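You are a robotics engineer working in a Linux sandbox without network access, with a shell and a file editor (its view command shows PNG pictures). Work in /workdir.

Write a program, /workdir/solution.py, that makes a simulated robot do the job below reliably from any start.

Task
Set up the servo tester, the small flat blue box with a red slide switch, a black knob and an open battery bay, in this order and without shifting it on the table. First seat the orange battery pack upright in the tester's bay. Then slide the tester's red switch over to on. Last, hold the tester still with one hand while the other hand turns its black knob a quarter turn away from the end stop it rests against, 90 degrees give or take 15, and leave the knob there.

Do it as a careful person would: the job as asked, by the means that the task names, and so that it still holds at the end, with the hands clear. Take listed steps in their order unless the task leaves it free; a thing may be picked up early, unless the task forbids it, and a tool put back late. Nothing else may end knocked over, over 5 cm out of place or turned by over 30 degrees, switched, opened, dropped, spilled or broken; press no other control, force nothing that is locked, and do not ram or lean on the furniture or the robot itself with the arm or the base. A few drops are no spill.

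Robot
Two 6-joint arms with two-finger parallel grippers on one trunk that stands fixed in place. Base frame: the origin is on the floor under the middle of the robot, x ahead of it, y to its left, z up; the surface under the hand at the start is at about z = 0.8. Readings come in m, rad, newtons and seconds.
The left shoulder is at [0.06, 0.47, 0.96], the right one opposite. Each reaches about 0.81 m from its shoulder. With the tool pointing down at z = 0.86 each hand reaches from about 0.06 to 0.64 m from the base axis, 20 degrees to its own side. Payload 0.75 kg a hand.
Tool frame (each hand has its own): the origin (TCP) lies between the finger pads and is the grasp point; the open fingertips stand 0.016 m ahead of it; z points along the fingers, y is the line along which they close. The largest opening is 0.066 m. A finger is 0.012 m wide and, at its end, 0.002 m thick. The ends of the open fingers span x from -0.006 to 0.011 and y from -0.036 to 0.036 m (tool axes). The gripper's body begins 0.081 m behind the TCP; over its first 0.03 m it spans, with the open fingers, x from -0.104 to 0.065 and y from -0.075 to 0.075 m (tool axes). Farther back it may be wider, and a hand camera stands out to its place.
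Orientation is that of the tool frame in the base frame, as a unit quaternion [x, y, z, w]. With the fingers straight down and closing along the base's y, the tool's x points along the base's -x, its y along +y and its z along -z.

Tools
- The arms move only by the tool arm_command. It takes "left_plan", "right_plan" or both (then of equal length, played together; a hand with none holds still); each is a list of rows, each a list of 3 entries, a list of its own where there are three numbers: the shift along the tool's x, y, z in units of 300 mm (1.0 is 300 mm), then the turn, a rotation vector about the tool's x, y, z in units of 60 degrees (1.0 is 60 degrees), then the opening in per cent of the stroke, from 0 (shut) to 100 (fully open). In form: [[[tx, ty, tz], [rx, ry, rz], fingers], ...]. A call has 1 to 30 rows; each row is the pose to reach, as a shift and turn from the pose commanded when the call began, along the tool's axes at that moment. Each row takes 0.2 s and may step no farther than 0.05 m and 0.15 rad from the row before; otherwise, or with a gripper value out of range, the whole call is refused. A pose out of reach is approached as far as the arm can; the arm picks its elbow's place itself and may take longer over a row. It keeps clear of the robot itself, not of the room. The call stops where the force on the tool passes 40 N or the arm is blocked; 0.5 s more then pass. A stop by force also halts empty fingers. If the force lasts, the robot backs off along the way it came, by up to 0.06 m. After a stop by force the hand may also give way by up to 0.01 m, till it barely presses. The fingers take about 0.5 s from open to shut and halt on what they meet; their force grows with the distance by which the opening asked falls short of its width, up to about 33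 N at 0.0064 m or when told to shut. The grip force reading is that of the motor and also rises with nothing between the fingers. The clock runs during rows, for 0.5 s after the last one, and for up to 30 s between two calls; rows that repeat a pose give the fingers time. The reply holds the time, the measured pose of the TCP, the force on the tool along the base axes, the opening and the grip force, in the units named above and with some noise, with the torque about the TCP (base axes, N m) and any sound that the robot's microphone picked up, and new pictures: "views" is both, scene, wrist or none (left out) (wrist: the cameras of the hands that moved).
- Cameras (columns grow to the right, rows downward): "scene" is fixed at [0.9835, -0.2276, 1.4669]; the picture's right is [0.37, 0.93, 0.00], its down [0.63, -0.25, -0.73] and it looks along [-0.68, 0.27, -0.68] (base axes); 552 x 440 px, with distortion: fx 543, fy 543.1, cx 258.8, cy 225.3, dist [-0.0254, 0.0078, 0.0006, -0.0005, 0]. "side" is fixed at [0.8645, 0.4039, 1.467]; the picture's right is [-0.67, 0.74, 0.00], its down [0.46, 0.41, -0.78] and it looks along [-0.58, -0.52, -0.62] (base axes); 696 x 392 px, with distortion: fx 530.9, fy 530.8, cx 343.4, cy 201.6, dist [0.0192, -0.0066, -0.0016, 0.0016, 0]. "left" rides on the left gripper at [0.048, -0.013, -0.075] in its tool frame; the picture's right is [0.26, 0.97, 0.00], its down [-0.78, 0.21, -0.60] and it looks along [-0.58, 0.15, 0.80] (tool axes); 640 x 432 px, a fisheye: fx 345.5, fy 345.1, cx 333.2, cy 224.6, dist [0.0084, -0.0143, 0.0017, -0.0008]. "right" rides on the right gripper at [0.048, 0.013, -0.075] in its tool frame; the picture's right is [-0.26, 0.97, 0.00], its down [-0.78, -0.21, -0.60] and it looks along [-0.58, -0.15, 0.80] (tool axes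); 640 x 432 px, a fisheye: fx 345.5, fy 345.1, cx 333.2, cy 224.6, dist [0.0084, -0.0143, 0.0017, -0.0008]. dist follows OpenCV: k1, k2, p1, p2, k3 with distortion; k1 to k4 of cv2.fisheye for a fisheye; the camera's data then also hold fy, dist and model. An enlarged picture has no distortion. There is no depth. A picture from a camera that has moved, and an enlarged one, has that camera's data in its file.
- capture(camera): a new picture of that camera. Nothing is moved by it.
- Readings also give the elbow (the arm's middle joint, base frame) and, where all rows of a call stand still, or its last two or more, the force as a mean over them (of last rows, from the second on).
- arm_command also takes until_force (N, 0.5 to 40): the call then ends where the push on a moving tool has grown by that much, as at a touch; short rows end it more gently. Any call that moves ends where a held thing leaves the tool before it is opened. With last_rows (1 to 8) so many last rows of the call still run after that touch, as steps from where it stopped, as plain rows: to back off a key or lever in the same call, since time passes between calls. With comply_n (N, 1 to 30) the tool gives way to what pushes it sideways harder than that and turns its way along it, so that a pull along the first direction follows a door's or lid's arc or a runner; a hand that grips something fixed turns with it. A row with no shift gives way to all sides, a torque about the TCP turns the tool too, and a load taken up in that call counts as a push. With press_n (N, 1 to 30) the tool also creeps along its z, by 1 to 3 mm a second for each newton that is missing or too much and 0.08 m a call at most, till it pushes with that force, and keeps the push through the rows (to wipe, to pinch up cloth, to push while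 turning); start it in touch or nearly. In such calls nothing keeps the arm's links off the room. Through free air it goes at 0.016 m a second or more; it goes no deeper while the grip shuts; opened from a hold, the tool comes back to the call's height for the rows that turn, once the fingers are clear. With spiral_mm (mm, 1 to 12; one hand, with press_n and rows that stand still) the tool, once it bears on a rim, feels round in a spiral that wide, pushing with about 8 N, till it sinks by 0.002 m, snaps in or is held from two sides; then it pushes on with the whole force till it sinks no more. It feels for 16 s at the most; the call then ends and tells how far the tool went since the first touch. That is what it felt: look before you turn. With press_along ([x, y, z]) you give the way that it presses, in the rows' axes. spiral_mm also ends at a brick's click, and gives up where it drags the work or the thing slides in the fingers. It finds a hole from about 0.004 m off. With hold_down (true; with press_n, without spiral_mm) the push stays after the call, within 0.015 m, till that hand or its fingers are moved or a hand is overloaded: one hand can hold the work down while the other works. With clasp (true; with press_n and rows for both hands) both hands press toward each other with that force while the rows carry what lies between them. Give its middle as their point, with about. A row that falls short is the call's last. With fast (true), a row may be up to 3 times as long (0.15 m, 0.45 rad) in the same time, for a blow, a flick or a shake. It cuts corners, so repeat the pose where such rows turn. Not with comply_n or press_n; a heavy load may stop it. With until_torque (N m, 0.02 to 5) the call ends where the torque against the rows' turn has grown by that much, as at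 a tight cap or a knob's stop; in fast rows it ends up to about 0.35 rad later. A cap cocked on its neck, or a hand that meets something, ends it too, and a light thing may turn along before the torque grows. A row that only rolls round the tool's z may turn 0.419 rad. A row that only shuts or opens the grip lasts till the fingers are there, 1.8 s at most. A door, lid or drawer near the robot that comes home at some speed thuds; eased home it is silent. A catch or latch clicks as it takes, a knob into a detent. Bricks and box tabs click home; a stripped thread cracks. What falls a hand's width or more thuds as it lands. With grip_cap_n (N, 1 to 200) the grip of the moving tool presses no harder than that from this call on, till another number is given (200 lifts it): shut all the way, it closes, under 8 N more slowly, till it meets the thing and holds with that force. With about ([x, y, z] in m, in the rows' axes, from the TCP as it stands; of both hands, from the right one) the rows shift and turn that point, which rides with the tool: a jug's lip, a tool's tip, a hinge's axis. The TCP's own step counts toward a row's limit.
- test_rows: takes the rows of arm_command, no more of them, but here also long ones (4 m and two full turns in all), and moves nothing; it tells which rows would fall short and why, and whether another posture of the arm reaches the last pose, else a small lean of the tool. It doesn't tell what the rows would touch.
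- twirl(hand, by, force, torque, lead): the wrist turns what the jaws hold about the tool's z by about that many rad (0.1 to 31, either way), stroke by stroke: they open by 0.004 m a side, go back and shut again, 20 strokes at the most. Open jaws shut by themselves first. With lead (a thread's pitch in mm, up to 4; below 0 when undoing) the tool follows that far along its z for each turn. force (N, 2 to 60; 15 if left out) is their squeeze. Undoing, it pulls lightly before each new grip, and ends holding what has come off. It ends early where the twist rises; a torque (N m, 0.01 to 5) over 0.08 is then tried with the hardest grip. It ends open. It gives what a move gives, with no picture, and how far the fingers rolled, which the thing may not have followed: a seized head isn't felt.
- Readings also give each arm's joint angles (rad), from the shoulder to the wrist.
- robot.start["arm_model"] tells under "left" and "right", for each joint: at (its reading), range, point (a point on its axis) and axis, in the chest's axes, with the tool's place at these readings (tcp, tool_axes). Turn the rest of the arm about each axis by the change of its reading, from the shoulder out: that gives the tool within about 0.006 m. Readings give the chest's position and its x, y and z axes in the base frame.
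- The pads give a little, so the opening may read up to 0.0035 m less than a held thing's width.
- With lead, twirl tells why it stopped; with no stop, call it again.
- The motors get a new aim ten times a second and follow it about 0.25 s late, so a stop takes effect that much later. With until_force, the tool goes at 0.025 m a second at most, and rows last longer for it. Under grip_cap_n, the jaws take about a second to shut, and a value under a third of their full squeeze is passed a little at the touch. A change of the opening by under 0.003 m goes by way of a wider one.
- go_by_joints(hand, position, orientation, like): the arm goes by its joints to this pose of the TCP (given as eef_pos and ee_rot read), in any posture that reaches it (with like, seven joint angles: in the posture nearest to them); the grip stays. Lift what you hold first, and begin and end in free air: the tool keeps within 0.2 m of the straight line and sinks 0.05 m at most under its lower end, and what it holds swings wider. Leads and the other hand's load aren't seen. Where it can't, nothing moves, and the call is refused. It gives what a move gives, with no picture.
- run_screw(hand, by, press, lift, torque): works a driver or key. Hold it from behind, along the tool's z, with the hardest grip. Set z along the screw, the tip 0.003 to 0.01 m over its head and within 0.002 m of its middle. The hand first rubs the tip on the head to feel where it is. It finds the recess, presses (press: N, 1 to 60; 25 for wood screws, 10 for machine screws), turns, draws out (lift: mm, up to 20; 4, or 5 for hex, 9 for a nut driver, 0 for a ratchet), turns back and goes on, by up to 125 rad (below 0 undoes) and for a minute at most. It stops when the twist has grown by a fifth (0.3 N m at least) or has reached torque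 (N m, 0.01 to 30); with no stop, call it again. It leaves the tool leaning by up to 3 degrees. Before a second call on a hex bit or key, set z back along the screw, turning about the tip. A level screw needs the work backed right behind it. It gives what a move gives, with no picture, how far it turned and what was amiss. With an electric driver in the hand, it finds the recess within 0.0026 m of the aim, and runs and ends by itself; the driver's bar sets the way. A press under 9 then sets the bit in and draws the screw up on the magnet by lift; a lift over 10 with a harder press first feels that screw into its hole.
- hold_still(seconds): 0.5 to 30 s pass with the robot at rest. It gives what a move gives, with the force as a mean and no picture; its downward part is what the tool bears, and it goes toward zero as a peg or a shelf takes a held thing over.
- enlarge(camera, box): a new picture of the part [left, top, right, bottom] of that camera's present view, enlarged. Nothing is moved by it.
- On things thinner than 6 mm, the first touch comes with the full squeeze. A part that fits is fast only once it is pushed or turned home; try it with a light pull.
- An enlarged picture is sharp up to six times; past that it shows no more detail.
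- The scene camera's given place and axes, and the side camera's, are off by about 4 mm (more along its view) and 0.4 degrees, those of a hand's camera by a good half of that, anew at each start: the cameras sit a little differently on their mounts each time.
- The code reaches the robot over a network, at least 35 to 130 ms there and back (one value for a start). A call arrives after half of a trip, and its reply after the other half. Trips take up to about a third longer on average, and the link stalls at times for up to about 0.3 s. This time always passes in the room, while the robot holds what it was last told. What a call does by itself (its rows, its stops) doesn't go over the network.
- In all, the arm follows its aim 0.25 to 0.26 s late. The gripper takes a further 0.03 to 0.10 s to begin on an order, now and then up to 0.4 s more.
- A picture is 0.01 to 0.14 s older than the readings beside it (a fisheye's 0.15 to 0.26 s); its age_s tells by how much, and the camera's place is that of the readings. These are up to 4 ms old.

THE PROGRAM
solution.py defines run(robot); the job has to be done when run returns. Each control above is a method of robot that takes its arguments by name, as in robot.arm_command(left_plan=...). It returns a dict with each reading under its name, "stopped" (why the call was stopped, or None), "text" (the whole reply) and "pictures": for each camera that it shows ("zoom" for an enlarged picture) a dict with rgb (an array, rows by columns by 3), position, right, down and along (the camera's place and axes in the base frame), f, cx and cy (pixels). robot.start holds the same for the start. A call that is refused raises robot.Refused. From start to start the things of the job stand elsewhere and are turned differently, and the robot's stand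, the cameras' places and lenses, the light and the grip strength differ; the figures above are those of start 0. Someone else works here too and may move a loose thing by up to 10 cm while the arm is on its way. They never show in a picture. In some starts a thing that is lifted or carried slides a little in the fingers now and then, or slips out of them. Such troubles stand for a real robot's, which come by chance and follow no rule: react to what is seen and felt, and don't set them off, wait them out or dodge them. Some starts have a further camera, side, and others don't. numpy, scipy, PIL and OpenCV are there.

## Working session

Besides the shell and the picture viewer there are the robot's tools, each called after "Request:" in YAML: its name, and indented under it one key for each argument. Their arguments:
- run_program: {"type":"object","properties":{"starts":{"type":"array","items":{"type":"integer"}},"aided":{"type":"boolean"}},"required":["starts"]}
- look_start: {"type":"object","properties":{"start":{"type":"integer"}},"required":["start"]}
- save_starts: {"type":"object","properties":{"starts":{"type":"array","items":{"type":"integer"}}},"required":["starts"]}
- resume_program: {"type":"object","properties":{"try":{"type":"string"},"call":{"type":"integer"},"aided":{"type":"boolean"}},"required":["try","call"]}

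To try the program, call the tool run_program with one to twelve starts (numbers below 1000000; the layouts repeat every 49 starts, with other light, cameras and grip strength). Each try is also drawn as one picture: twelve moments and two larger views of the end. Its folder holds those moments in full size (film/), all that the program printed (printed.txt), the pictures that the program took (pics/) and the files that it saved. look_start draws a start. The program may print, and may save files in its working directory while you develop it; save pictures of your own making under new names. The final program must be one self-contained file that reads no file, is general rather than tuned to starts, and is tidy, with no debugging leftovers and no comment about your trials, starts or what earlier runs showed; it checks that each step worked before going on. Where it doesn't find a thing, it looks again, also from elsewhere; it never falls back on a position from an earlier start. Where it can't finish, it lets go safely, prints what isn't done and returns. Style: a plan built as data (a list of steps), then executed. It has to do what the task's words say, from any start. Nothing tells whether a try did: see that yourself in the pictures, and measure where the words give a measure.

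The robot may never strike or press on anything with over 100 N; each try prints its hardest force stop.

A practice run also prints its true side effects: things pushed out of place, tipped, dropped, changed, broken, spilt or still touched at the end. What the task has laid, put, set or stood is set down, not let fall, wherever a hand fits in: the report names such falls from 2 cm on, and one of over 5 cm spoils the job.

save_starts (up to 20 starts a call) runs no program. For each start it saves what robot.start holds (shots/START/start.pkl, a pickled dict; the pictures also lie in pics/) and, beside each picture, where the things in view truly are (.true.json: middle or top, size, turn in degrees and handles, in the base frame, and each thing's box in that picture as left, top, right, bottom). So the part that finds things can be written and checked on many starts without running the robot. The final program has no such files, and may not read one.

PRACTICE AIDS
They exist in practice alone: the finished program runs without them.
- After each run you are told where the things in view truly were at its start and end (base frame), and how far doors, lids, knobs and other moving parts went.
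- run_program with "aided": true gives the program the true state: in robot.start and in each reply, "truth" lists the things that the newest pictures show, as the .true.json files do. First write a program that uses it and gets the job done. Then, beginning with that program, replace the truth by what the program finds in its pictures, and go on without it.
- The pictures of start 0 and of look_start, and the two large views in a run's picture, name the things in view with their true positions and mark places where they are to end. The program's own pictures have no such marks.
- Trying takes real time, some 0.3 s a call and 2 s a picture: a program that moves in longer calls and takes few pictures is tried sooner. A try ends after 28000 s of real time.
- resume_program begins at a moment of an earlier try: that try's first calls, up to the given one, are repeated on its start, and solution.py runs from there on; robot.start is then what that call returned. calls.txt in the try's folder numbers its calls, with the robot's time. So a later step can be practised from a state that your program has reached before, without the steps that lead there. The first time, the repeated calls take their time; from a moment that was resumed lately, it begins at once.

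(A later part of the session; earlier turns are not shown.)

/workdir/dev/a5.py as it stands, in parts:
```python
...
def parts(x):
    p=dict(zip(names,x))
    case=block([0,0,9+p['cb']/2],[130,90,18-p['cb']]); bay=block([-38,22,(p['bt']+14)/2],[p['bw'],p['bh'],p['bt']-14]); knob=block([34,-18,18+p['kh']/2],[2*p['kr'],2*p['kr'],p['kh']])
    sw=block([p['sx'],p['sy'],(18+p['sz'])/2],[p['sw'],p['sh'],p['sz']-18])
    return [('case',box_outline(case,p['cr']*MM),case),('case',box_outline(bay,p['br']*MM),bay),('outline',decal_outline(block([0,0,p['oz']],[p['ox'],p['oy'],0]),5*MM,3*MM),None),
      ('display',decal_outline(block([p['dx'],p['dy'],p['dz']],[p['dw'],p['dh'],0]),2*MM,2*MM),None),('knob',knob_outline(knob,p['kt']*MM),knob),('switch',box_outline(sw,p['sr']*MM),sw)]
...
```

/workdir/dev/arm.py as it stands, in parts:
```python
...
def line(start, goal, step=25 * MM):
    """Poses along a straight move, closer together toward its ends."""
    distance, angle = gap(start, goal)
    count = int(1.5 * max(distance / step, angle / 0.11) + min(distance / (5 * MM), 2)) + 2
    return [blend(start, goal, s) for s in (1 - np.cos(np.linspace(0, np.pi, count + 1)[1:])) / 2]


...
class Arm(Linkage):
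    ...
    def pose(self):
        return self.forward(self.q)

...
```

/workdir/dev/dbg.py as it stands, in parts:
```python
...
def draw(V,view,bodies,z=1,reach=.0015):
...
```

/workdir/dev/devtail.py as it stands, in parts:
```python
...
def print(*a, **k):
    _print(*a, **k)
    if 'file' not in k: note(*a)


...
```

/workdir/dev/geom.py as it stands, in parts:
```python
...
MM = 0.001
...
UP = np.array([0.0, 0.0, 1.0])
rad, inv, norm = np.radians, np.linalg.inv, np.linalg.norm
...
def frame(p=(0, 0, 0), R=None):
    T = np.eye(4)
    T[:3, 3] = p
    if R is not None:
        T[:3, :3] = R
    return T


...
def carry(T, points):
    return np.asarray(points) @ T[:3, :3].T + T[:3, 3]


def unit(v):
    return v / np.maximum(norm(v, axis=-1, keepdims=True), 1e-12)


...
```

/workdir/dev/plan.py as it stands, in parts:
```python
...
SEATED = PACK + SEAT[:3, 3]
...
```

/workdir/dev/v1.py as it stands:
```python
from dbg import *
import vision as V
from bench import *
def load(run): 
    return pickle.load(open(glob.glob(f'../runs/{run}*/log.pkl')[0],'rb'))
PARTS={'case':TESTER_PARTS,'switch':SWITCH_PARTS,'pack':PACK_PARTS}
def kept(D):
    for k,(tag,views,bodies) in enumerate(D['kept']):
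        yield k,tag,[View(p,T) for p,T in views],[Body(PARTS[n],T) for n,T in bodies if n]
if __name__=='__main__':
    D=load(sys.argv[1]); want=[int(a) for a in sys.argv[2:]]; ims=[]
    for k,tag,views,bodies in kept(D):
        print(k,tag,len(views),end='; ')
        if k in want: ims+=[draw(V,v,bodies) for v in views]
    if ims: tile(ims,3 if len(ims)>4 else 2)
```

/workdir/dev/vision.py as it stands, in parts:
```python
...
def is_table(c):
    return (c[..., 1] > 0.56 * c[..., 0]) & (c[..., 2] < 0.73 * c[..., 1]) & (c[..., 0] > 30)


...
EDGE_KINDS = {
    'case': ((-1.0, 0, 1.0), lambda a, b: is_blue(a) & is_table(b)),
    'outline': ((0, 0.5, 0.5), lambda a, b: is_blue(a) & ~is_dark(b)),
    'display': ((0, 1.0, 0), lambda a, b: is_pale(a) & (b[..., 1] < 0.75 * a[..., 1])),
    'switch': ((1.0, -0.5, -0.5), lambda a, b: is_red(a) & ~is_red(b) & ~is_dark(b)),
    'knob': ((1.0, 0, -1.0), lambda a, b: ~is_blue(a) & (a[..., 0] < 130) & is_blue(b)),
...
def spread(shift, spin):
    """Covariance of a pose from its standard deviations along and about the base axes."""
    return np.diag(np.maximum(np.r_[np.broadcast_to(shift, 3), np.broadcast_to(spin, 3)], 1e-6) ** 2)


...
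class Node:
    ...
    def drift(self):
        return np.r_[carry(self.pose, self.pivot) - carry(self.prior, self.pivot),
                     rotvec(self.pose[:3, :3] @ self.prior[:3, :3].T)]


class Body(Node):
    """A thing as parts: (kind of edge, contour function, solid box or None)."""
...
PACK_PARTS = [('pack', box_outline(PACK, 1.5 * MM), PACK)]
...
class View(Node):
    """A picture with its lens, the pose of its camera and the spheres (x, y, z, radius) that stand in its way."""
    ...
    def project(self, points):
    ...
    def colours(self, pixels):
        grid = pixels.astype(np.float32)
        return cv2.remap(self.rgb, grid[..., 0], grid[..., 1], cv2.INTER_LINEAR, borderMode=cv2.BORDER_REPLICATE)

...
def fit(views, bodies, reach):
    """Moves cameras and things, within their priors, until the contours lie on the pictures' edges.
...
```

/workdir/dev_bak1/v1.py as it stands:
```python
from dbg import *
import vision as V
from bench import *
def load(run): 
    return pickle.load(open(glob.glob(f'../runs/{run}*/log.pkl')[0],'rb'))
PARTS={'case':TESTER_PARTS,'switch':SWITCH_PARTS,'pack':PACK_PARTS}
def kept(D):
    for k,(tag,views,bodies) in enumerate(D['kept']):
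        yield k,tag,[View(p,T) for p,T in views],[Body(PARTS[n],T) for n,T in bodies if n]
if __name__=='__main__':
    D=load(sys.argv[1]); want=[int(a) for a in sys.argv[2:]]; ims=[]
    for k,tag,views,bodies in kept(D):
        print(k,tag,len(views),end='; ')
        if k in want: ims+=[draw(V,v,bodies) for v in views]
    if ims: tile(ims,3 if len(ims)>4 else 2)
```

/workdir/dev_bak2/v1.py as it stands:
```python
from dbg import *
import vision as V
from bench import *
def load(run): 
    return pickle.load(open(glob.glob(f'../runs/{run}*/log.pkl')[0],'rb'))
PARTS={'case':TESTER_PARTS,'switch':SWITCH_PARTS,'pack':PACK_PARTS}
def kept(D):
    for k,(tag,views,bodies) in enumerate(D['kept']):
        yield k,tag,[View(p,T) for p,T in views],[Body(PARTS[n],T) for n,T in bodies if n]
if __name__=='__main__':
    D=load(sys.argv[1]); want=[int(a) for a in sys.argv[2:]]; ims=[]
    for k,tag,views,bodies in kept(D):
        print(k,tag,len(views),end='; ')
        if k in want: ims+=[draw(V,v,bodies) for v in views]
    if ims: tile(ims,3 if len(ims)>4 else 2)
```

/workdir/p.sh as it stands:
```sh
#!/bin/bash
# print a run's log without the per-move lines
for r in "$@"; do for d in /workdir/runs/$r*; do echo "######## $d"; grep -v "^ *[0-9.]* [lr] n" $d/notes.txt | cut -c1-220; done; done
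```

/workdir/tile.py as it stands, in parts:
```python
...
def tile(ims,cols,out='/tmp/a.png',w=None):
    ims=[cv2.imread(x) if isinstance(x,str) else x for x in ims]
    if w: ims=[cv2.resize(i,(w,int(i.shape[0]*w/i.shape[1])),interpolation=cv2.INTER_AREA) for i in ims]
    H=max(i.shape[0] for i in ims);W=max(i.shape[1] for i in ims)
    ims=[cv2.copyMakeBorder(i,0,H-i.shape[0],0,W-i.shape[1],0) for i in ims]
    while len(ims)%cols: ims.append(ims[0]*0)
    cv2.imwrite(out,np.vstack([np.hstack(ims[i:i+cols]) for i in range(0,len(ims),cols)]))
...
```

View /tmp/a.png

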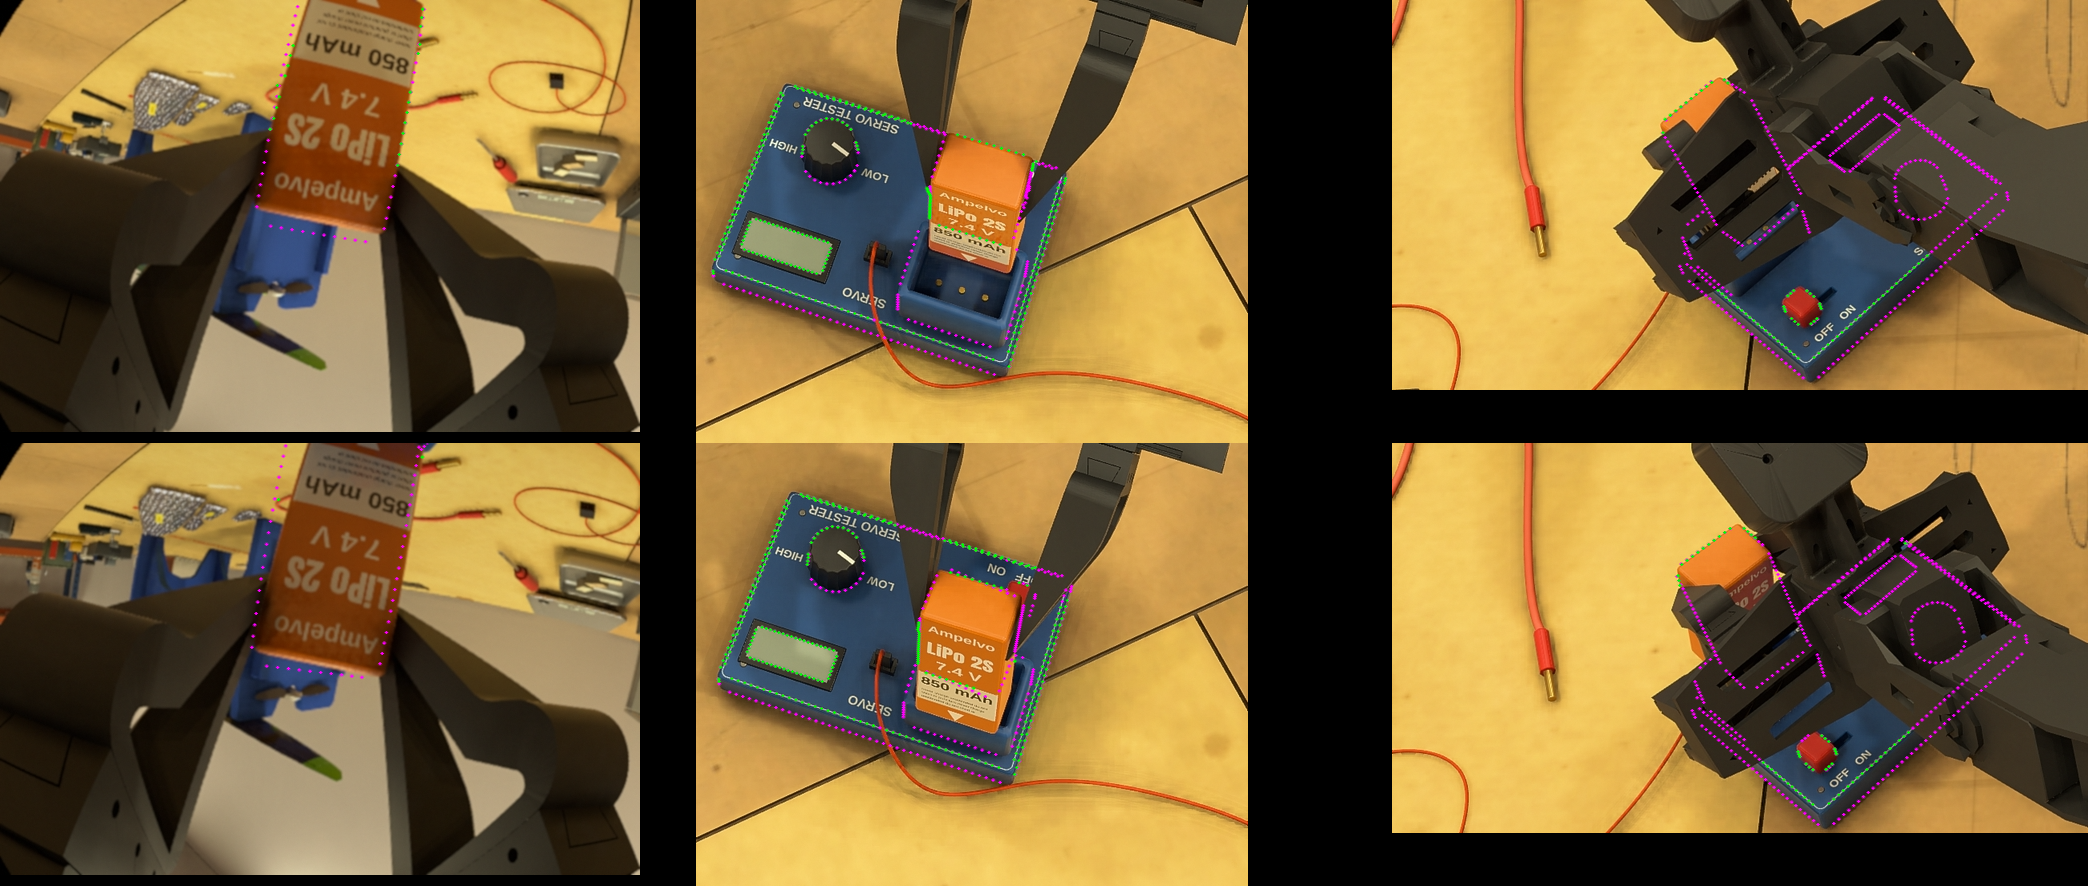

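```bash
cd /workdir/dev; python3 v1.py 024_start1018; ../p.sh 024_start1018 | grep -nE "^(sight|==|tester in|inspect)" | cut -c1-120 | head -40
```

```text
0 review 2; 1 found 1; 2 sight 1; 3 sight 1; 4 sight 1; 5 track 1; 6 track 1; 7 review 2; 8 found 1; 9 sight 1; 10 sight 1; 11 sight 1; 12 sight 1; 13 track 3; 14 track 3; 15 review 2; 16 sight 1; 17 sight 1; 18 review 2; 19 sight 1; 20 review 2; 21 sight 1; 22 review 2; 23 sight 1; 24 review 2; 25 sight 1; 2:== find the tester and the battery pack
3:tester in scene 0.68 [405.9 -147.1 800.0 | -0.0 0.0 -142.9]
4:tester in side 0.70 [404.5 -142.0 800.0 | -0.0 0.0 -143.4]
5:inspect [[225, 315], [259, 349]] [-0.0 -0.0 0.0 | -0.0 -0.0 -0.0]
10:== seat the battery pack in the bay
13:sight left ['0.66', '0.66'] [65 78] [ 1.6 -0.3  3.8 -0.  -2.2 -1. ] surprise 2 sd [4.3 3.  1.4] pack [2.9 0.8 -0.0 | 
14:sight left ['0.67', '0.67'] [66 78] [-0.7 -0.3 -0.2  0.  -0.1  0.1] surprise 0 sd [2.5 1.9 0.7] pack [-0.0 -0.3 0.0 |
15:sight left ['0.69', '0.69'] [68 78] [-0.  -0.3 -0.3  0.1 -0.1 -0. ] surprise 0 sd [1.9 1.6 0.4] pack [-0.1 -0.1 0.0 |
23:inspect [[225, 315], [260, 349]] [-0.0 0.0 0.0 | -0.0 -0.0 -0.0]
28:== seat the battery pack in the bay
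30:sight right ['0.72', '0.72'] [197 253] [ 2.2  1.4  0.9 -2.8 -1.9  2.8] surprise 5 sd [0.8 0.7 0.3] pack [-0.0 -0.0 0.
31:sight right ['0.65', '0.65'] [64 78] [-2.1 -0.4  0.1  0.1 -0.1 -0.2] surprise 2 sd [0.8 0.7 0.6] pack [0.2 0.3 -0.0 |
32:sight right ['0.53', '0.53'] [52 78] [-0.1  0.5  0.3 -0.1 -0.1  0. ] surprise 1 sd [0.6 0.4 0.5] pack [0.4 0.1 -0.0 |
33:sight right ['0.45', '0.45'] [44 78] [-0.3 -0.3  0.   0.   0.  -0. ] surprise 1 sd [0.6 0.3 0.4] pack [0.2 -0.5 -0.0 
42:inspect [[199, 288], [245, 321]] [-0.0 -0.0 0.0 | -0.0 -0.0 0.0]
46:== slide the switch to on
48:sight right ['0.64', '0.64'] [180 262] [-0.4  0.   0.1  0.1  0.3 -0. ] surprise 1 sd [0.5 0.4 0.3] pack [0.0 -0.0 -0.
49:sight right ['0.56', '0.56'] [ 98 155] [-0.3  0.1 -0.1  0.1 -0.  -0. ] surprise 0 sd [0.2 0.3 0.4] pack [0.0 -0.0 -0.
61:inspect [[200, 288], [246, 321]] [0.0 -0.0 0.0 | -0.0 -0.0 0.0]
65:== turn the knob a quarter turn while holding the tester
67:sight left ['0.14', '0.14'] [ 42 276] [ 0.6  1.6 -0.9  0.3  0.2  0.5] surprise 1 sd [0.9 1.1 0.7] pack [0.0 0.0 0.0 |
68:inspect [[197, 288], [246, 321]] [-0.0 0.0 0.0 | -0.0 -0.0 0.0]
71:== recover
72:tester in scene 0.60 [405.1 -144.6 800.0 | -0.0 -0.0 -143.1]
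73:inspect [[199, 288], [245, 320]] [-0.1 -0.1 0.0 | -0.0 -0.0 0.0]
77:== turn the knob a quarter turn while holding the tester
79:sight left ['0.14', '0.14'] [ 41 270] [-1.4 -1.  -1.8  0.4 -1.9 -0.1] surprise 1 sd [1.6 1.8 1.4] pack [0.0 0.0 0.0 |
80:inspect [[192, 275], [246, 321]] [0.0 -0.0 0.0 | -0.0 -0.0 -0.0]
83:== recover
84:tester in scene 0.60 [405.1 -144.6 800.0 | -0.0 -0.0 -143.1]
85:inspect [[201, 288], [245, 320]] [-0.1 -0.1 0.0 | -0.0 -0.0 0.0]
89:== turn the knob a quarter turn while holding the tester
91:sight left ['0.14', '0.14'] [ 42 270] [-0.9 -2.1 -2.2  0.3 -1.9 -0.3] surprise 1 sd [1.8 1.9 1.5] pack [-0.0 -0.0 0.0
92:inspect [[192, 273], [246, 321]] [0.0 -0.0 0.0 | -0.0 -0.0 -0.0]
95:== recover
96:tester in scene 0.60 [405.0 -144.6 800.0 | -0.0 -0.0 -143.1]
97:inspect [[200, 288], [245, 320]] [-0.1 -0.0 0.0 | -0.0 -0.0 0.0]
101:== turn the knob a quarter turn while holding the tester
103:sight left ['0.16', '0.16'] [ 45 270] [-0.9 -2.5 -2.2  0.4 -1.9 -0.4] surprise 1 sd [1.8 1.9 1.5] pack [-0.0 -0.0 0.
104:inspect [[193, 274], [246, 321]] [-0.0 0.0 0.0 | 0.0 -0.0 -0.0]
```

```bash
cd /workdir/dev; python3 v1.py 024_start1018 19 20 21 >/dev/null
```

```text
(no output)
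```

View /tmp/a.png

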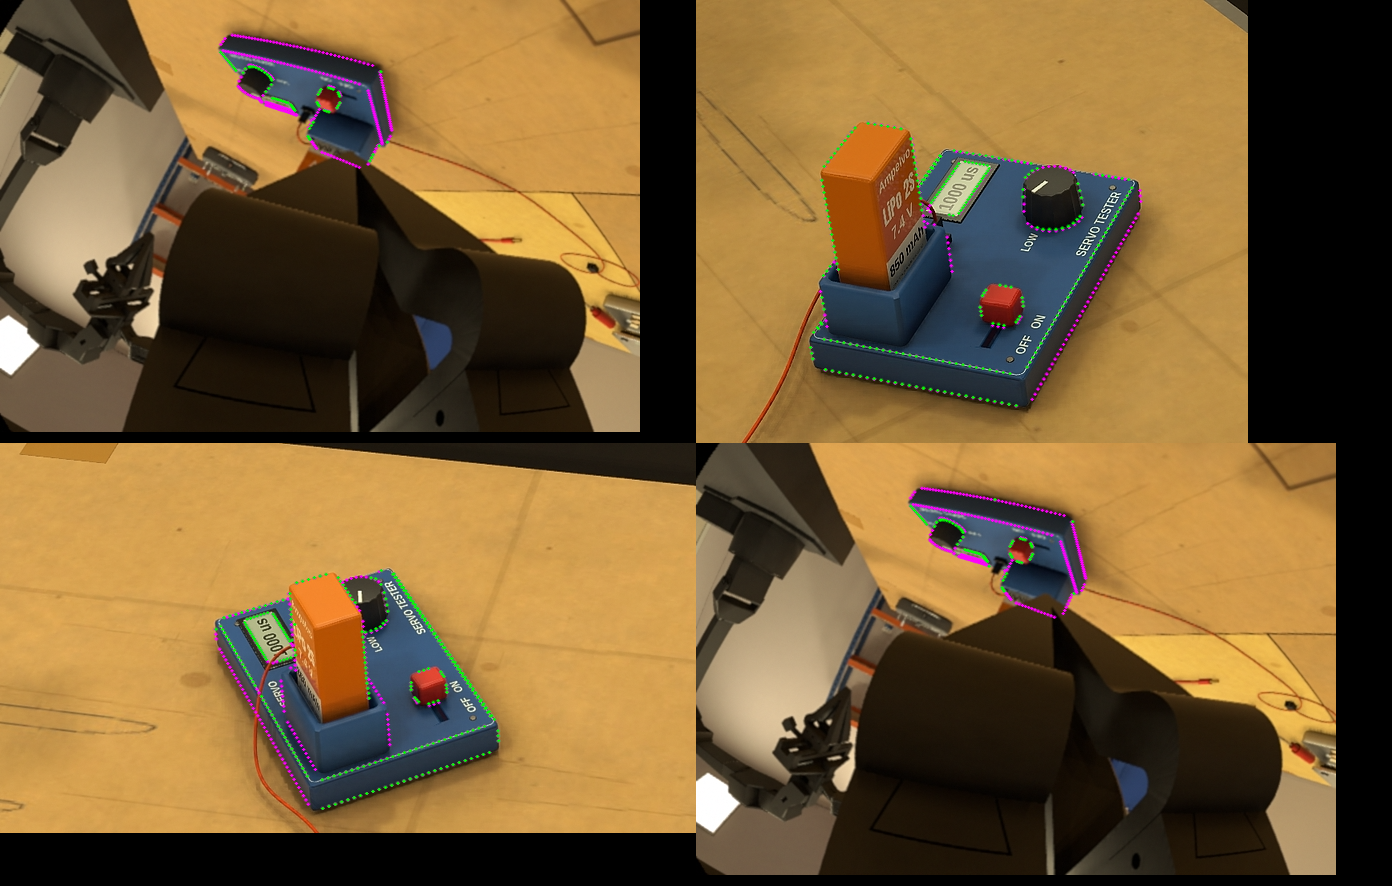

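```bash
cd /workdir/dev; cat > c1.py <<'E'
from v1 import *
D=load(sys.argv[1]); k0=int(sys.argv[2])
for k,tag,views,bodies in kept(D):
    if k!=k0: continue
    v=views[0]; b=bodies[0]
    P,T,out=b.parts[0][1](carry(inv(b.pose),v.pose[:3,3]))
    px=v.project(carry(b.pose,P)); n=unit(v.project(carry(b.pose,P+out*MM))-px)
    for i in range(0,len(P),9):
        print(px[i].round(),' '.join('%3d,%3d,%3d|'%tuple(v.colours((px[i]+s*n[i])[None,None])[0,0]) for s in (-6,-4,-3,-2,0,2,3,4,6)))
    im=v.picture['rgb']; cv2.imwrite('/tmp/a.png',cv2.resize(im[10:190,190:430,::-1],None,fx=5,fy=5,interpolation=cv2.INTER_CUBIC))
E
python3 c1.py 024_start1018 19
```

```text
[372.  65.]  29, 35, 35|  28, 32, 33|  27, 31, 31|  27, 28, 25|  39, 30, 15|  70, 49, 19|  96, 71, 31| 119, 89, 42| 142,106, 47|
[366. 139.]  27, 38, 48|  30, 41, 51|  31, 42, 52|  34, 45, 55|  37, 50, 59|  40, 54, 64|  41, 57, 67|  43, 59, 69|  45, 61, 72|
[334.  55.]  29, 33, 34|  29, 33, 34|  29, 32, 32|  30, 31, 28|  42, 32, 17|  65, 46, 17|  94, 70, 33| 119, 91, 45| 136,101, 46|
[338. 129.]  14, 27, 41|  18, 32, 47|  19, 35, 50|  21, 38, 53|  23, 42, 57|  27, 47, 63|  28, 48, 65|  28, 50, 66|  32, 54, 71|
[300.  47.]  29, 34, 36|  28, 35, 34|  28, 33, 34|  30, 32, 30|  44, 34, 19|  72, 54, 22|  94, 71, 32| 113, 86, 41| 134,101, 48|
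[312. 120.]  44, 53, 58|  82, 97, 99| 102,119,118| 101,115,113| 116,107, 89| 148,123, 82| 145,120, 77| 133,111, 73| 104, 89, 64|
[270.  41.]  32, 36, 38|  30, 33, 35|  30, 33, 34|  32, 32, 30|  50, 39, 22|  75, 56, 23|  91, 68, 29| 111, 83, 38| 139,104, 48|
[288. 112.] 165,167,120| 167,171,123| 161,169,129| 128,137,113| 139,127,100| 203,162, 91| 211,163, 82| 211,162, 77| 210,162, 77|
[243.  36.]  35, 40, 40|  32, 37, 38|  32, 36, 36|  33, 35, 32|  51, 40, 23|  95, 72, 36| 108, 81, 39| 118, 88, 41| 142,107, 51|
[266. 104.] 139,140, 92| 153,156,111| 142,147,111| 111,116, 94| 144,130, 99| 209,168, 95| 217,169, 86| 218,170, 83| 220,169, 82|
[382.  82.]  52, 55, 57|  49, 53, 54|  50, 52, 53|  50, 50, 50|  69, 58, 44| 100, 76, 40| 111, 83, 40| 115, 86, 40| 118, 87, 38|
[234.  68.]  69, 95,114|  70, 97,116|  72, 98,113|  85,103,111| 159,141,104| 212,167, 87| 217,168, 80| 216,166, 77| 213,163, 75|
[386. 103.]  56, 57, 56|  55, 56, 54|  55, 55, 53|  55, 53, 50|  74, 62, 44| 104, 79, 41| 108, 79, 37| 110, 81, 37| 118, 87, 39|
[248.  85.]  28, 25, 17|  32, 27, 18|  32, 28, 19|  32, 29, 18|  53, 47, 33|  80, 76, 57|  83, 78, 59|  82, 76, 56|  79, 72, 51|
[390. 121.]  61, 61, 61|  59, 59, 59|  58, 59, 57|  60, 58, 54|  81, 66, 45| 108, 82, 41| 116, 86, 41| 118, 87, 40| 121, 89, 41|
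[260. 100.] 140,142,101| 143,146,102| 142,144,107| 124,125, 96| 147,131, 94| 212,170, 94| 219,171, 85| 219,170, 81| 221,171, 80|
```

View /tmp/a.png

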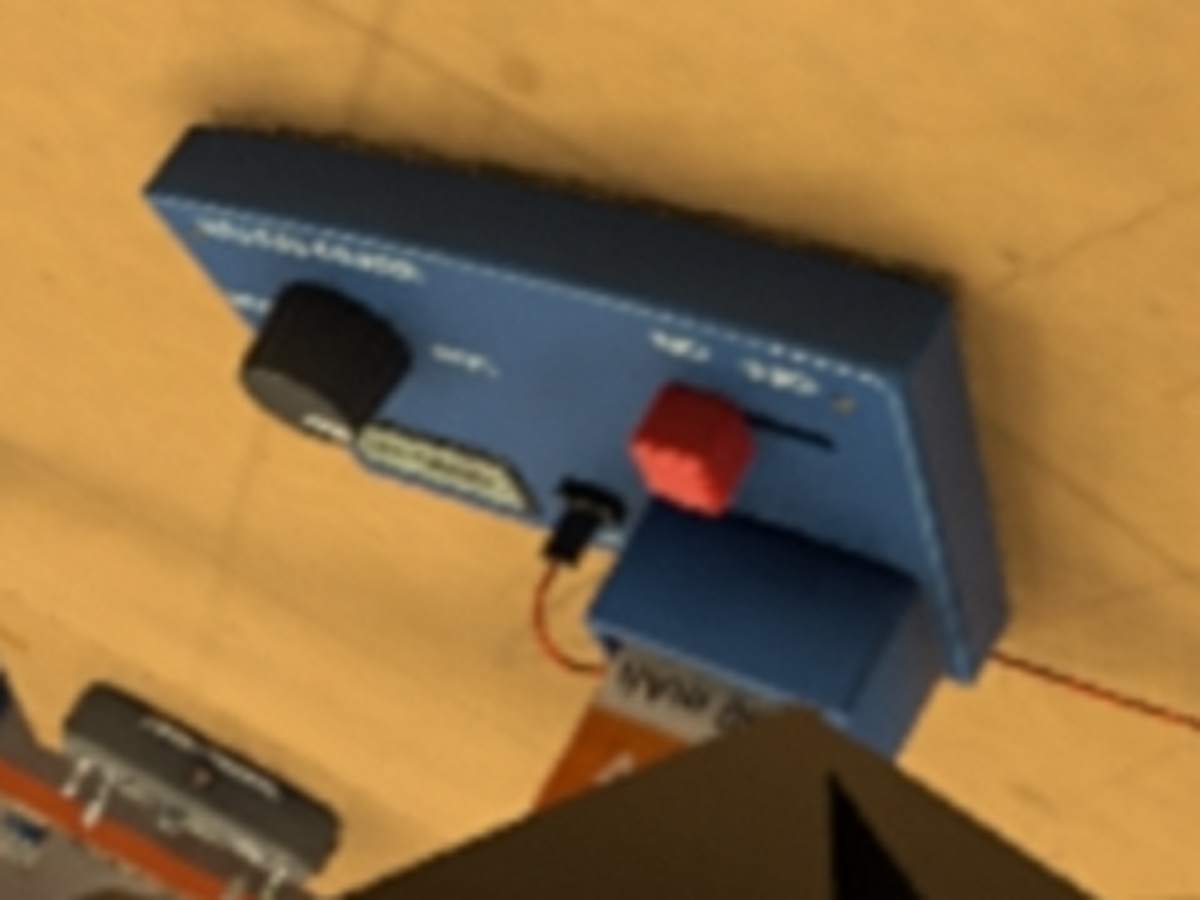

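```bash
cd /workdir/dev; cat > c2.py <<'E'
from v1 import *
ims=[]
for run in ('023_start153','023_start257','023_start610','024_start980033'):
    D=load(run)
    for k,tag,views,bodies in kept(D):
        if tag=='sight' and bodies[-1].parts is PACK_PARTS:
            v=views[0]; T=bodies[-1].pose
            e=carry(inv(T),v.pose[:3,3]); s=np.sign(e[1])
            F=T@frame(R=np.array([[1,0,0],[0,0,-s*1.],[0,1,0]])*[1,1,1])
            x,z=np.meshgrid(np.arange(-22,22,1/8),np.arange(40,-40,-1/8))
            im=v.colours(v.project(carry(T,np.stack([x,0*x+s*11,z],-1)*.001)))[:,:,::-1].astype(np.uint8).copy()
            for kz in range(-40,40,5): cv2.line(im,(0,(40-kz)*8),(30 if kz%10 else 60,(40-kz)*8),(0,255,0) if kz else (0,0,255),1)
            ims.append(im); break
tile(ims,4)
E
python3 c2.py
```

```text
(no output)
```

View /tmp/a.png

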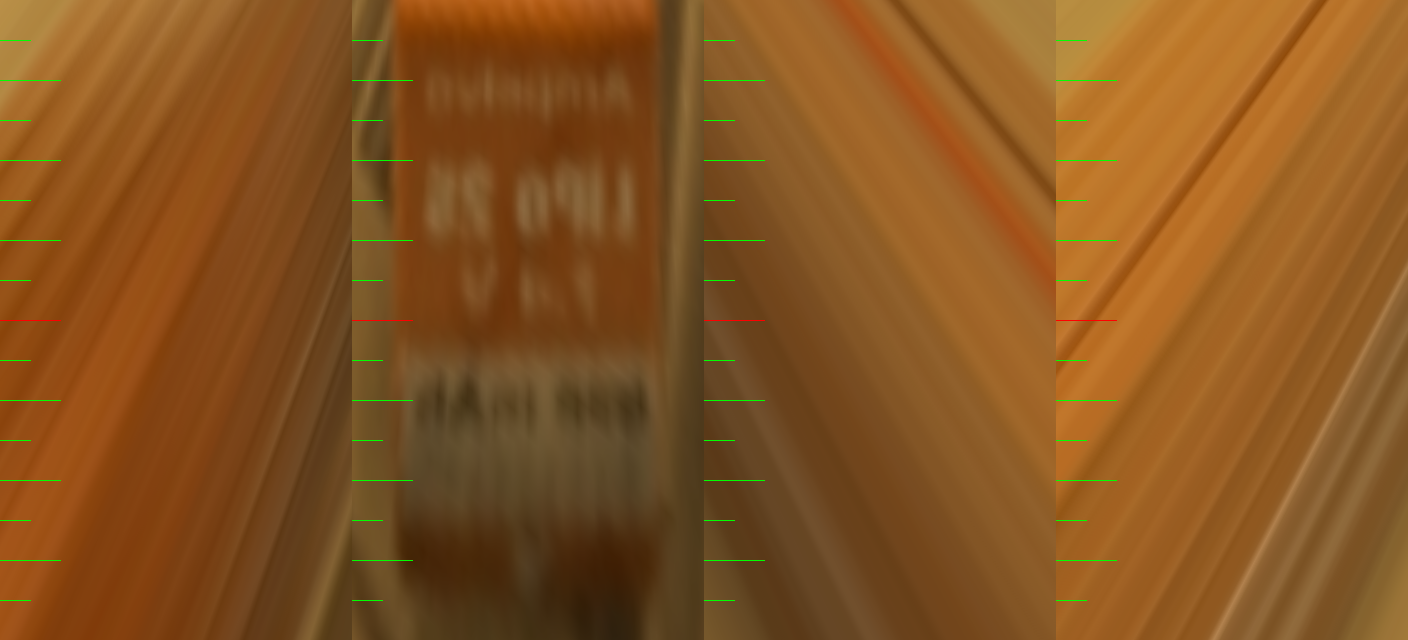

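```bash
cd /workdir/dev; cat > c2.py <<'E'
from v1 import *
ims=[]
for d in sorted(glob.glob('../runs/02[34]*')):
    D=pickle.load(open(d+'/log.pkl','rb'))
    for k,tag,views,bodies in kept(D):
        if tag=='found':
            v=views[0]; T=bodies[0].pose
            e=unit(carry(inv(T),v.pose[:3,3])); s=np.sign(e[1])
            if abs(e[1])<0.6: continue
            x,z=np.meshgrid(np.arange(-22,22,1/8),np.arange(40,-40,-1/8))
            c=v.colours(v.project(carry(T,np.stack([-s*x,0*x+s*11,z],-1)*.001)))
            lv=(c[...,0]-1.33*c[...,1])[:,80:-80].mean(1); g=np.gradient(cv2.GaussianBlur(lv[:,None],(1,0),4)[:,0]); zz=z[:,0]
            m1=(zz<0)&(zz>-9); m2=(zz<-20)&(zz>-29)
            print(d[-10:],'%.2f %.2f'%(zz[m1][g[m1].argmin()],zz[m2][g[m2].argmax()]))
            im=c[:,:,::-1].astype(np.uint8).copy()
            for kz in range(-40,40,5): cv2.line(im,(0,(40-kz)*8),(30 if kz%10 else 60,(40-kz)*8),(0,255,0) if kz else (0,0,255),1)
            ims.append(im); break
tile(ims[:4],4)
E
python3 c2.py
```

```text
3_start153 -4.25 -24.75
3_start257 -3.88 -24.25
3_start308 -4.25 -24.62
3_start460 -4.38 -24.75
3_start510 -4.12 -24.50
tart980034 -3.75 -24.12
```

View /tmp/a.png

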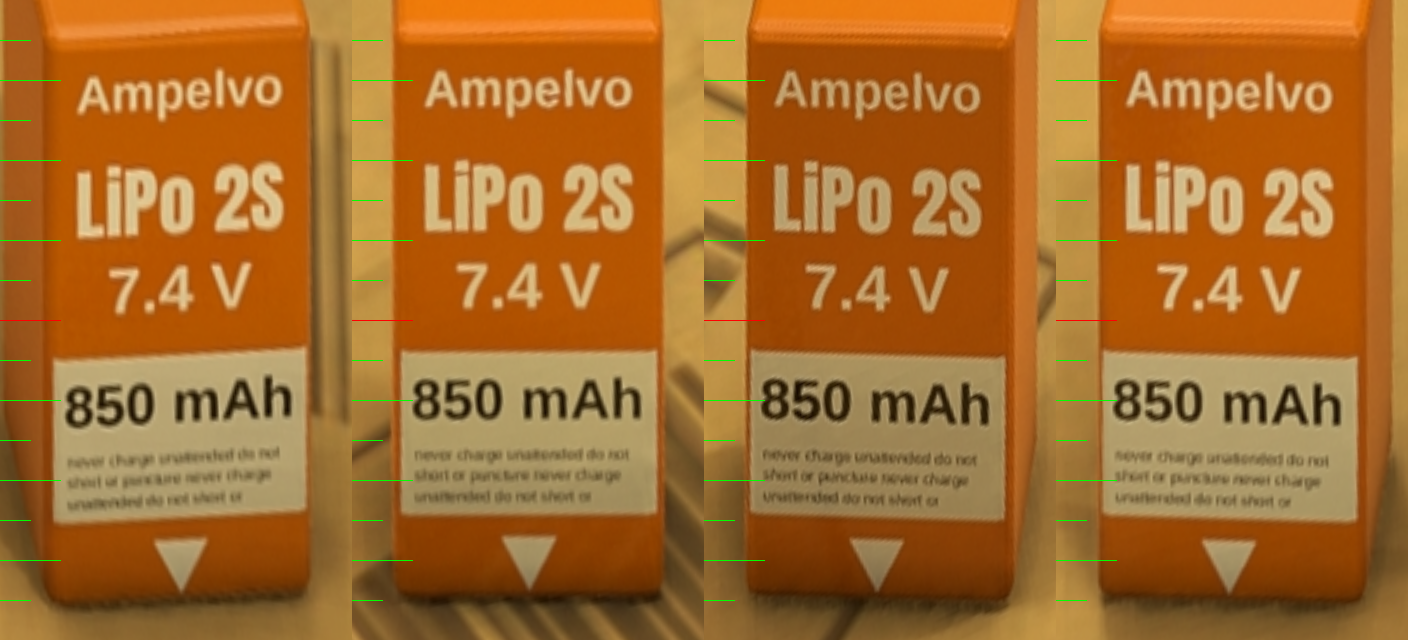

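```bash
cd /workdir; for d in runs/02[0-4]*; do grep -H "^track" $d/notes.txt | head -3 | sed -E 's/.*_start([0-9]+).notes.txt:track (.*) tester .*\]\] (\[[^]]*\]) sd.*/\1 \2 \3/'; done | awk '{print}' | cut -c1-110 | awk '!s[$1]++'
```

```text
23 [[42, 58], [26, 65], [19, 67]] [0.5 1.0 0.5 | 3.4 0.4 -4.5]
32 [[34, 48], [0, 0], [51, 70]] [-1.3 -0.9 -1.0 | -0.2 0.4 -2.1]
37 [[37, 47], [47, 67], [53, 68]] [-0.4 -2.2 -5.4 | -0.7 1.3 -0.0]
39 [[53, 66], [49, 67], [35, 54]] [0.3 -0.5 0.0 | 0.0 0.7 -0.1]
49 [[36, 64], [33, 66], [4, 11]] [-0.4 0.1 0.6 | 0.4 -0.3 -2.4]
77 [[50, 66], [40, 66], [37, 64]] [0.2 -1.2 0.8 | -0.1 -0.2 -1.0]
103 [[46, 71], [32, 43], [46, 62]] [-0.5 0.5 0.4 | -0.2 -0.2 -0.5]
153 [[34, 58], [43, 58], [29, 51]] [0.9 -0.8 2.2 | 1.4 -0.0 -0.0]
205 [[46, 57], [7, 17], [51, 76]] [-1.3 0.6 1.0 | -0.8 0.1 -0.7]
257 [[32, 71], [43, 59], [49, 67]] [0.8 0.1 0.6 | -0.6 -0.2 -0.8]
308 [[41, 62], [41, 62], [34, 49]] [-0.5 -0.4 -0.1 | 0.5 -0.8 1.6]
359 [[49, 60], [42, 64], [14, 32]] [1.1 -1.2 0.4 | 0.2 0.2 3.2]
410 [[46, 62], [42, 60], [49, 63]] [-0.1 -0.3 0.0 | -0.3 0.3 1.1]
460 [[47, 64], [45, 61], [33, 65]] [0.6 0.1 -0.2 | 0.1 0.5 0.2]
51 [[33, 48], [45, 65], [8, 9]] [-1.2 0.3 0.8 | -1.0 0.3 -1.3]
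510 [[39, 56]] [0.3 -2.5 0.1 | -4.9 -0.3 0.2]
560 [[37, 62], [33, 50], [34, 59]] [2.6 -0.9 0.2 | -0.1 0.1 0.7]
610 [[46, 64], [43, 56], [44, 63]] [-1.0 -0.3 0.8 | -0.0 -0.1 1.2]
1016 [[47, 70], [14, 18], [50, 68]] [-0.1 0.4 -3.9 | -1.6 -0.4 1.3]
1018 [[46, 71]] [-2.1 0.2 0.1 | -0.1 0.5 -0.4]
147026 [[44, 68], [40, 65], [39, 59]] [-0.2 -0.6 0.2 | -0.1 -0.2 -0.2]
490029 [[52, 70], [35, 67], [0, 0]] [-0.0 -1.0 1.2 | -0.3 0.7 1.1]
490031 [[35, 60], [32, 45], [36, 61]] [1.7 -0.2 0.8 | 0.5 0.3 -0.4]
49024 [[15, 45], [41, 53], [13, 20]] [0.2 2.7 2.3 | 9.6 2.2 0.7]
980033 [[35, 62], [41, 63], [36, 62]] [1.1 -1.5 1.3 | 0.8 0.8 -0.4]
980034 [[48, 71], [44, 63], [39, 53]] [0.3 0.4 0.2 | -0.7 0.5 -0.6]
980035 [[43, 74]] [2.3 -5.3 0.8 | -0.3 -0.3 4.6]
98025 [[36, 56], [0, 8], [42, 63]] [-4.7 -0.6 1.8 | -1.3 -0.5 1.9]
983 [[43, 57], [32, 58], [50, 64]] [1.4 -0.8 2.0 | -0.1 -0.4 0.0]
984 [[55, 67], [40, 50], [15, 44]] [-0.4 -2.4 1.2 | 0.1 -1.2 -1.2]grep: runs/020_start17/notes.txt: No such file or directory
```

```bash
cd /workdir/dev; cat > c3.py <<'E'
from v1 import *
import os
# cache the kept fits of the recent runs
out=[]
for d in sorted(glob.glob('../runs/02[134]*')):
    D=pickle.load(open(d+'/log.pkl','rb'))
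    n={}
    for k,(tag,views,bodies) in enumerate(D['kept']):
        n[tag]=n.get(tag,0)+1
        if tag=='review' and n[tag]>2 or tag=='track' and n[tag]>3: continue
        out.append((d[-13:].split('start')[-1],k,tag,[({a:(cv2.imencode('.png',b)[1] if a=='rgb' else b) for a,b in p.items()},T) for p,T in views],bodies))
    print(d,len(out))
pickle.dump(out,open('/tmp/kept.pkl','wb'))
E
python3 c3.py | tail -1; ls -la /tmp/kept.pkl; df -h /workdir | tail -1; du -sh /workdir/runs
```

```text
../runs/024_start984 543
-rw-r--r-- 1 agent agent 244007286 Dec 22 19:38 /tmp/kept.pkl
/dev/vda        252G  5.1G   77G   7% /
3.1G	/workdir/runs
```

```bash
cd /workdir/dev; cat > c4.py <<'E'
from v1 import *
K=pickle.load(open('/tmp/kept.pkl','rb'))
def pic(p): return dict(p,rgb=cv2.imdecode(p['rgb'],1))
def entries(tags):
    for s,k,tag,views,bodies in K:
        if tag in tags: yield s,k,tag,[(pic(p),T) for p,T in views],bodies
def mk(bodies): return [Body(PARTS[n],T) if n else Body([(None,None,SEATED)],T) for n,T in bodies]
if __name__=='__main__':
    import vision
    E=[e for e in entries(['sight']) if e[4][-1][0]!='pack']
    base=dict(vision.EDGE_KINDS)
    def runit():
        R=[]
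        for s,k,tag,views,bodies in E:
            v=View(views[0][0],views[0][1],spread(3*MM,rad(1)))
            t=fit([v],mk(bodies),4*MM)[0,0]
            R.append((t[0],t[1],*v.drift()*[1e3,1e3,1e3,57,57,57]))
        return np.array(R)
    A=runit()
    for name,kind in dict(grey=((-1.,0,1.),lambda a,b:(a[...,2]>0.85*a[...,0])&is_table(b))).items():
        vision.EDGE_KINDS['case']=kind
        B=runit()
        print(name,len(A),np.percentile(A[:,0],[0,2,10,50]),np.percentile(B[:,0],[0,2,10,50]),'drift',np.abs(A[:,2:]).mean(0),np.abs(B[:,2:]).mean(0))
        for i in np.argsort(A[:,0])[:14]: print(E[i][:2],A[i,:2],B[i])
E
time python3 c4.py
```

```text
grey 263 [ 38.    45.72  75.2  142.  ] [ 45.   68.   93.4 153. ] drift [0.22 0.2  0.23 0.08 0.07 0.05] [0.24 0.22 0.26 0.09 0.08 0.06]
('460', 13) [38. 67.] [45.   67.    0.7   0.3  -0.1  -0.    0.23  0.11]
('1018', 21) [ 40. 274.] [114.   274.    -0.78  -0.82   0.91   0.21  -0.05   0.17]
('1018', 23) [ 42. 274.] [112.   274.    -1.35   0.39   1.5    0.26  -0.08   0.28]
('1018', 19) [ 42. 278.] [113.   279.     0.26  -0.81  -0.2    0.01   0.18   0.01]
('1018', 25) [ 43. 274.] [111.   274.    -1.58   0.78   1.47   0.22  -0.07   0.36]
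('32', 15) [45. 68.] [47.   67.    0.12  0.07 -0.03 -0.03  0.06  0.  ]
('610', 10) [ 48. 265.] [ 71.   266.     0.14  -0.07  -0.21   0.06   0.02  -0.03]
('460', 10) [48. 93.] [56.   93.    0.38  0.09 -0.48  0.17  0.13  0.04]
('490031', 10) [ 52. 263.] [ 65.   263.     0.03  -0.01  -0.05  -0.03   0.01  -0.  ]
('32', 12) [ 53. 105.] [ 71.   105.    -0.54  -0.62   0.29   0.2    0.14  -0.03]
('37', 13) [ 53. 175.] [ 69.   173.     0.11  -0.17  -0.15   0.14  -0.09  -0.06]
('32', 18) [ 57. 132.] [ 62.   132.    -0.38   0.05   0.12   0.04  -0.08  -0.06]
('49', 14) [ 60. 258.] [114.   258.    -0.2   -0.61  -0.53   0.19   0.09  -0.1 ]
('460', 9) [ 62. 164.] [ 73.   164.    -0.46   0.17  -1.36   0.22  -0.21  -0.02]
real	0m24.830s
user	0m24.352s
sys	0m0.311s
```

```bash
cd /workdir/dev; cat > c5.py <<'E'
from c4 import *
import vision
vision.EDGE_KINDS['case']=((-1.,0,1.),lambda a,b:(a[...,2]>0.85*a[...,0])&is_table(b))
want=[('610',10),('490031',10),('1018',19),('37',13)]
ims=[]
for s,k,tag,views,bodies in entries(['sight']):
    if (s,k) in want:
        v=View(views[0][0],views[0][1],spread(3*MM,rad(1))); B=mk(bodies); fit([v],B,4*MM)
        im=draw(vision,v,B,3); c=(v.project(B[0].pose[:3,3]+UP*.02)*3).astype(int); c=np.clip(c,[450,330],[1920-450,1296-330])
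        ims.append(im[c[1]-330:c[1]+330,c[0]-450:c[0]+450])
tile(ims,2)
E
python3 c5.py
```

```text
(no output)
```

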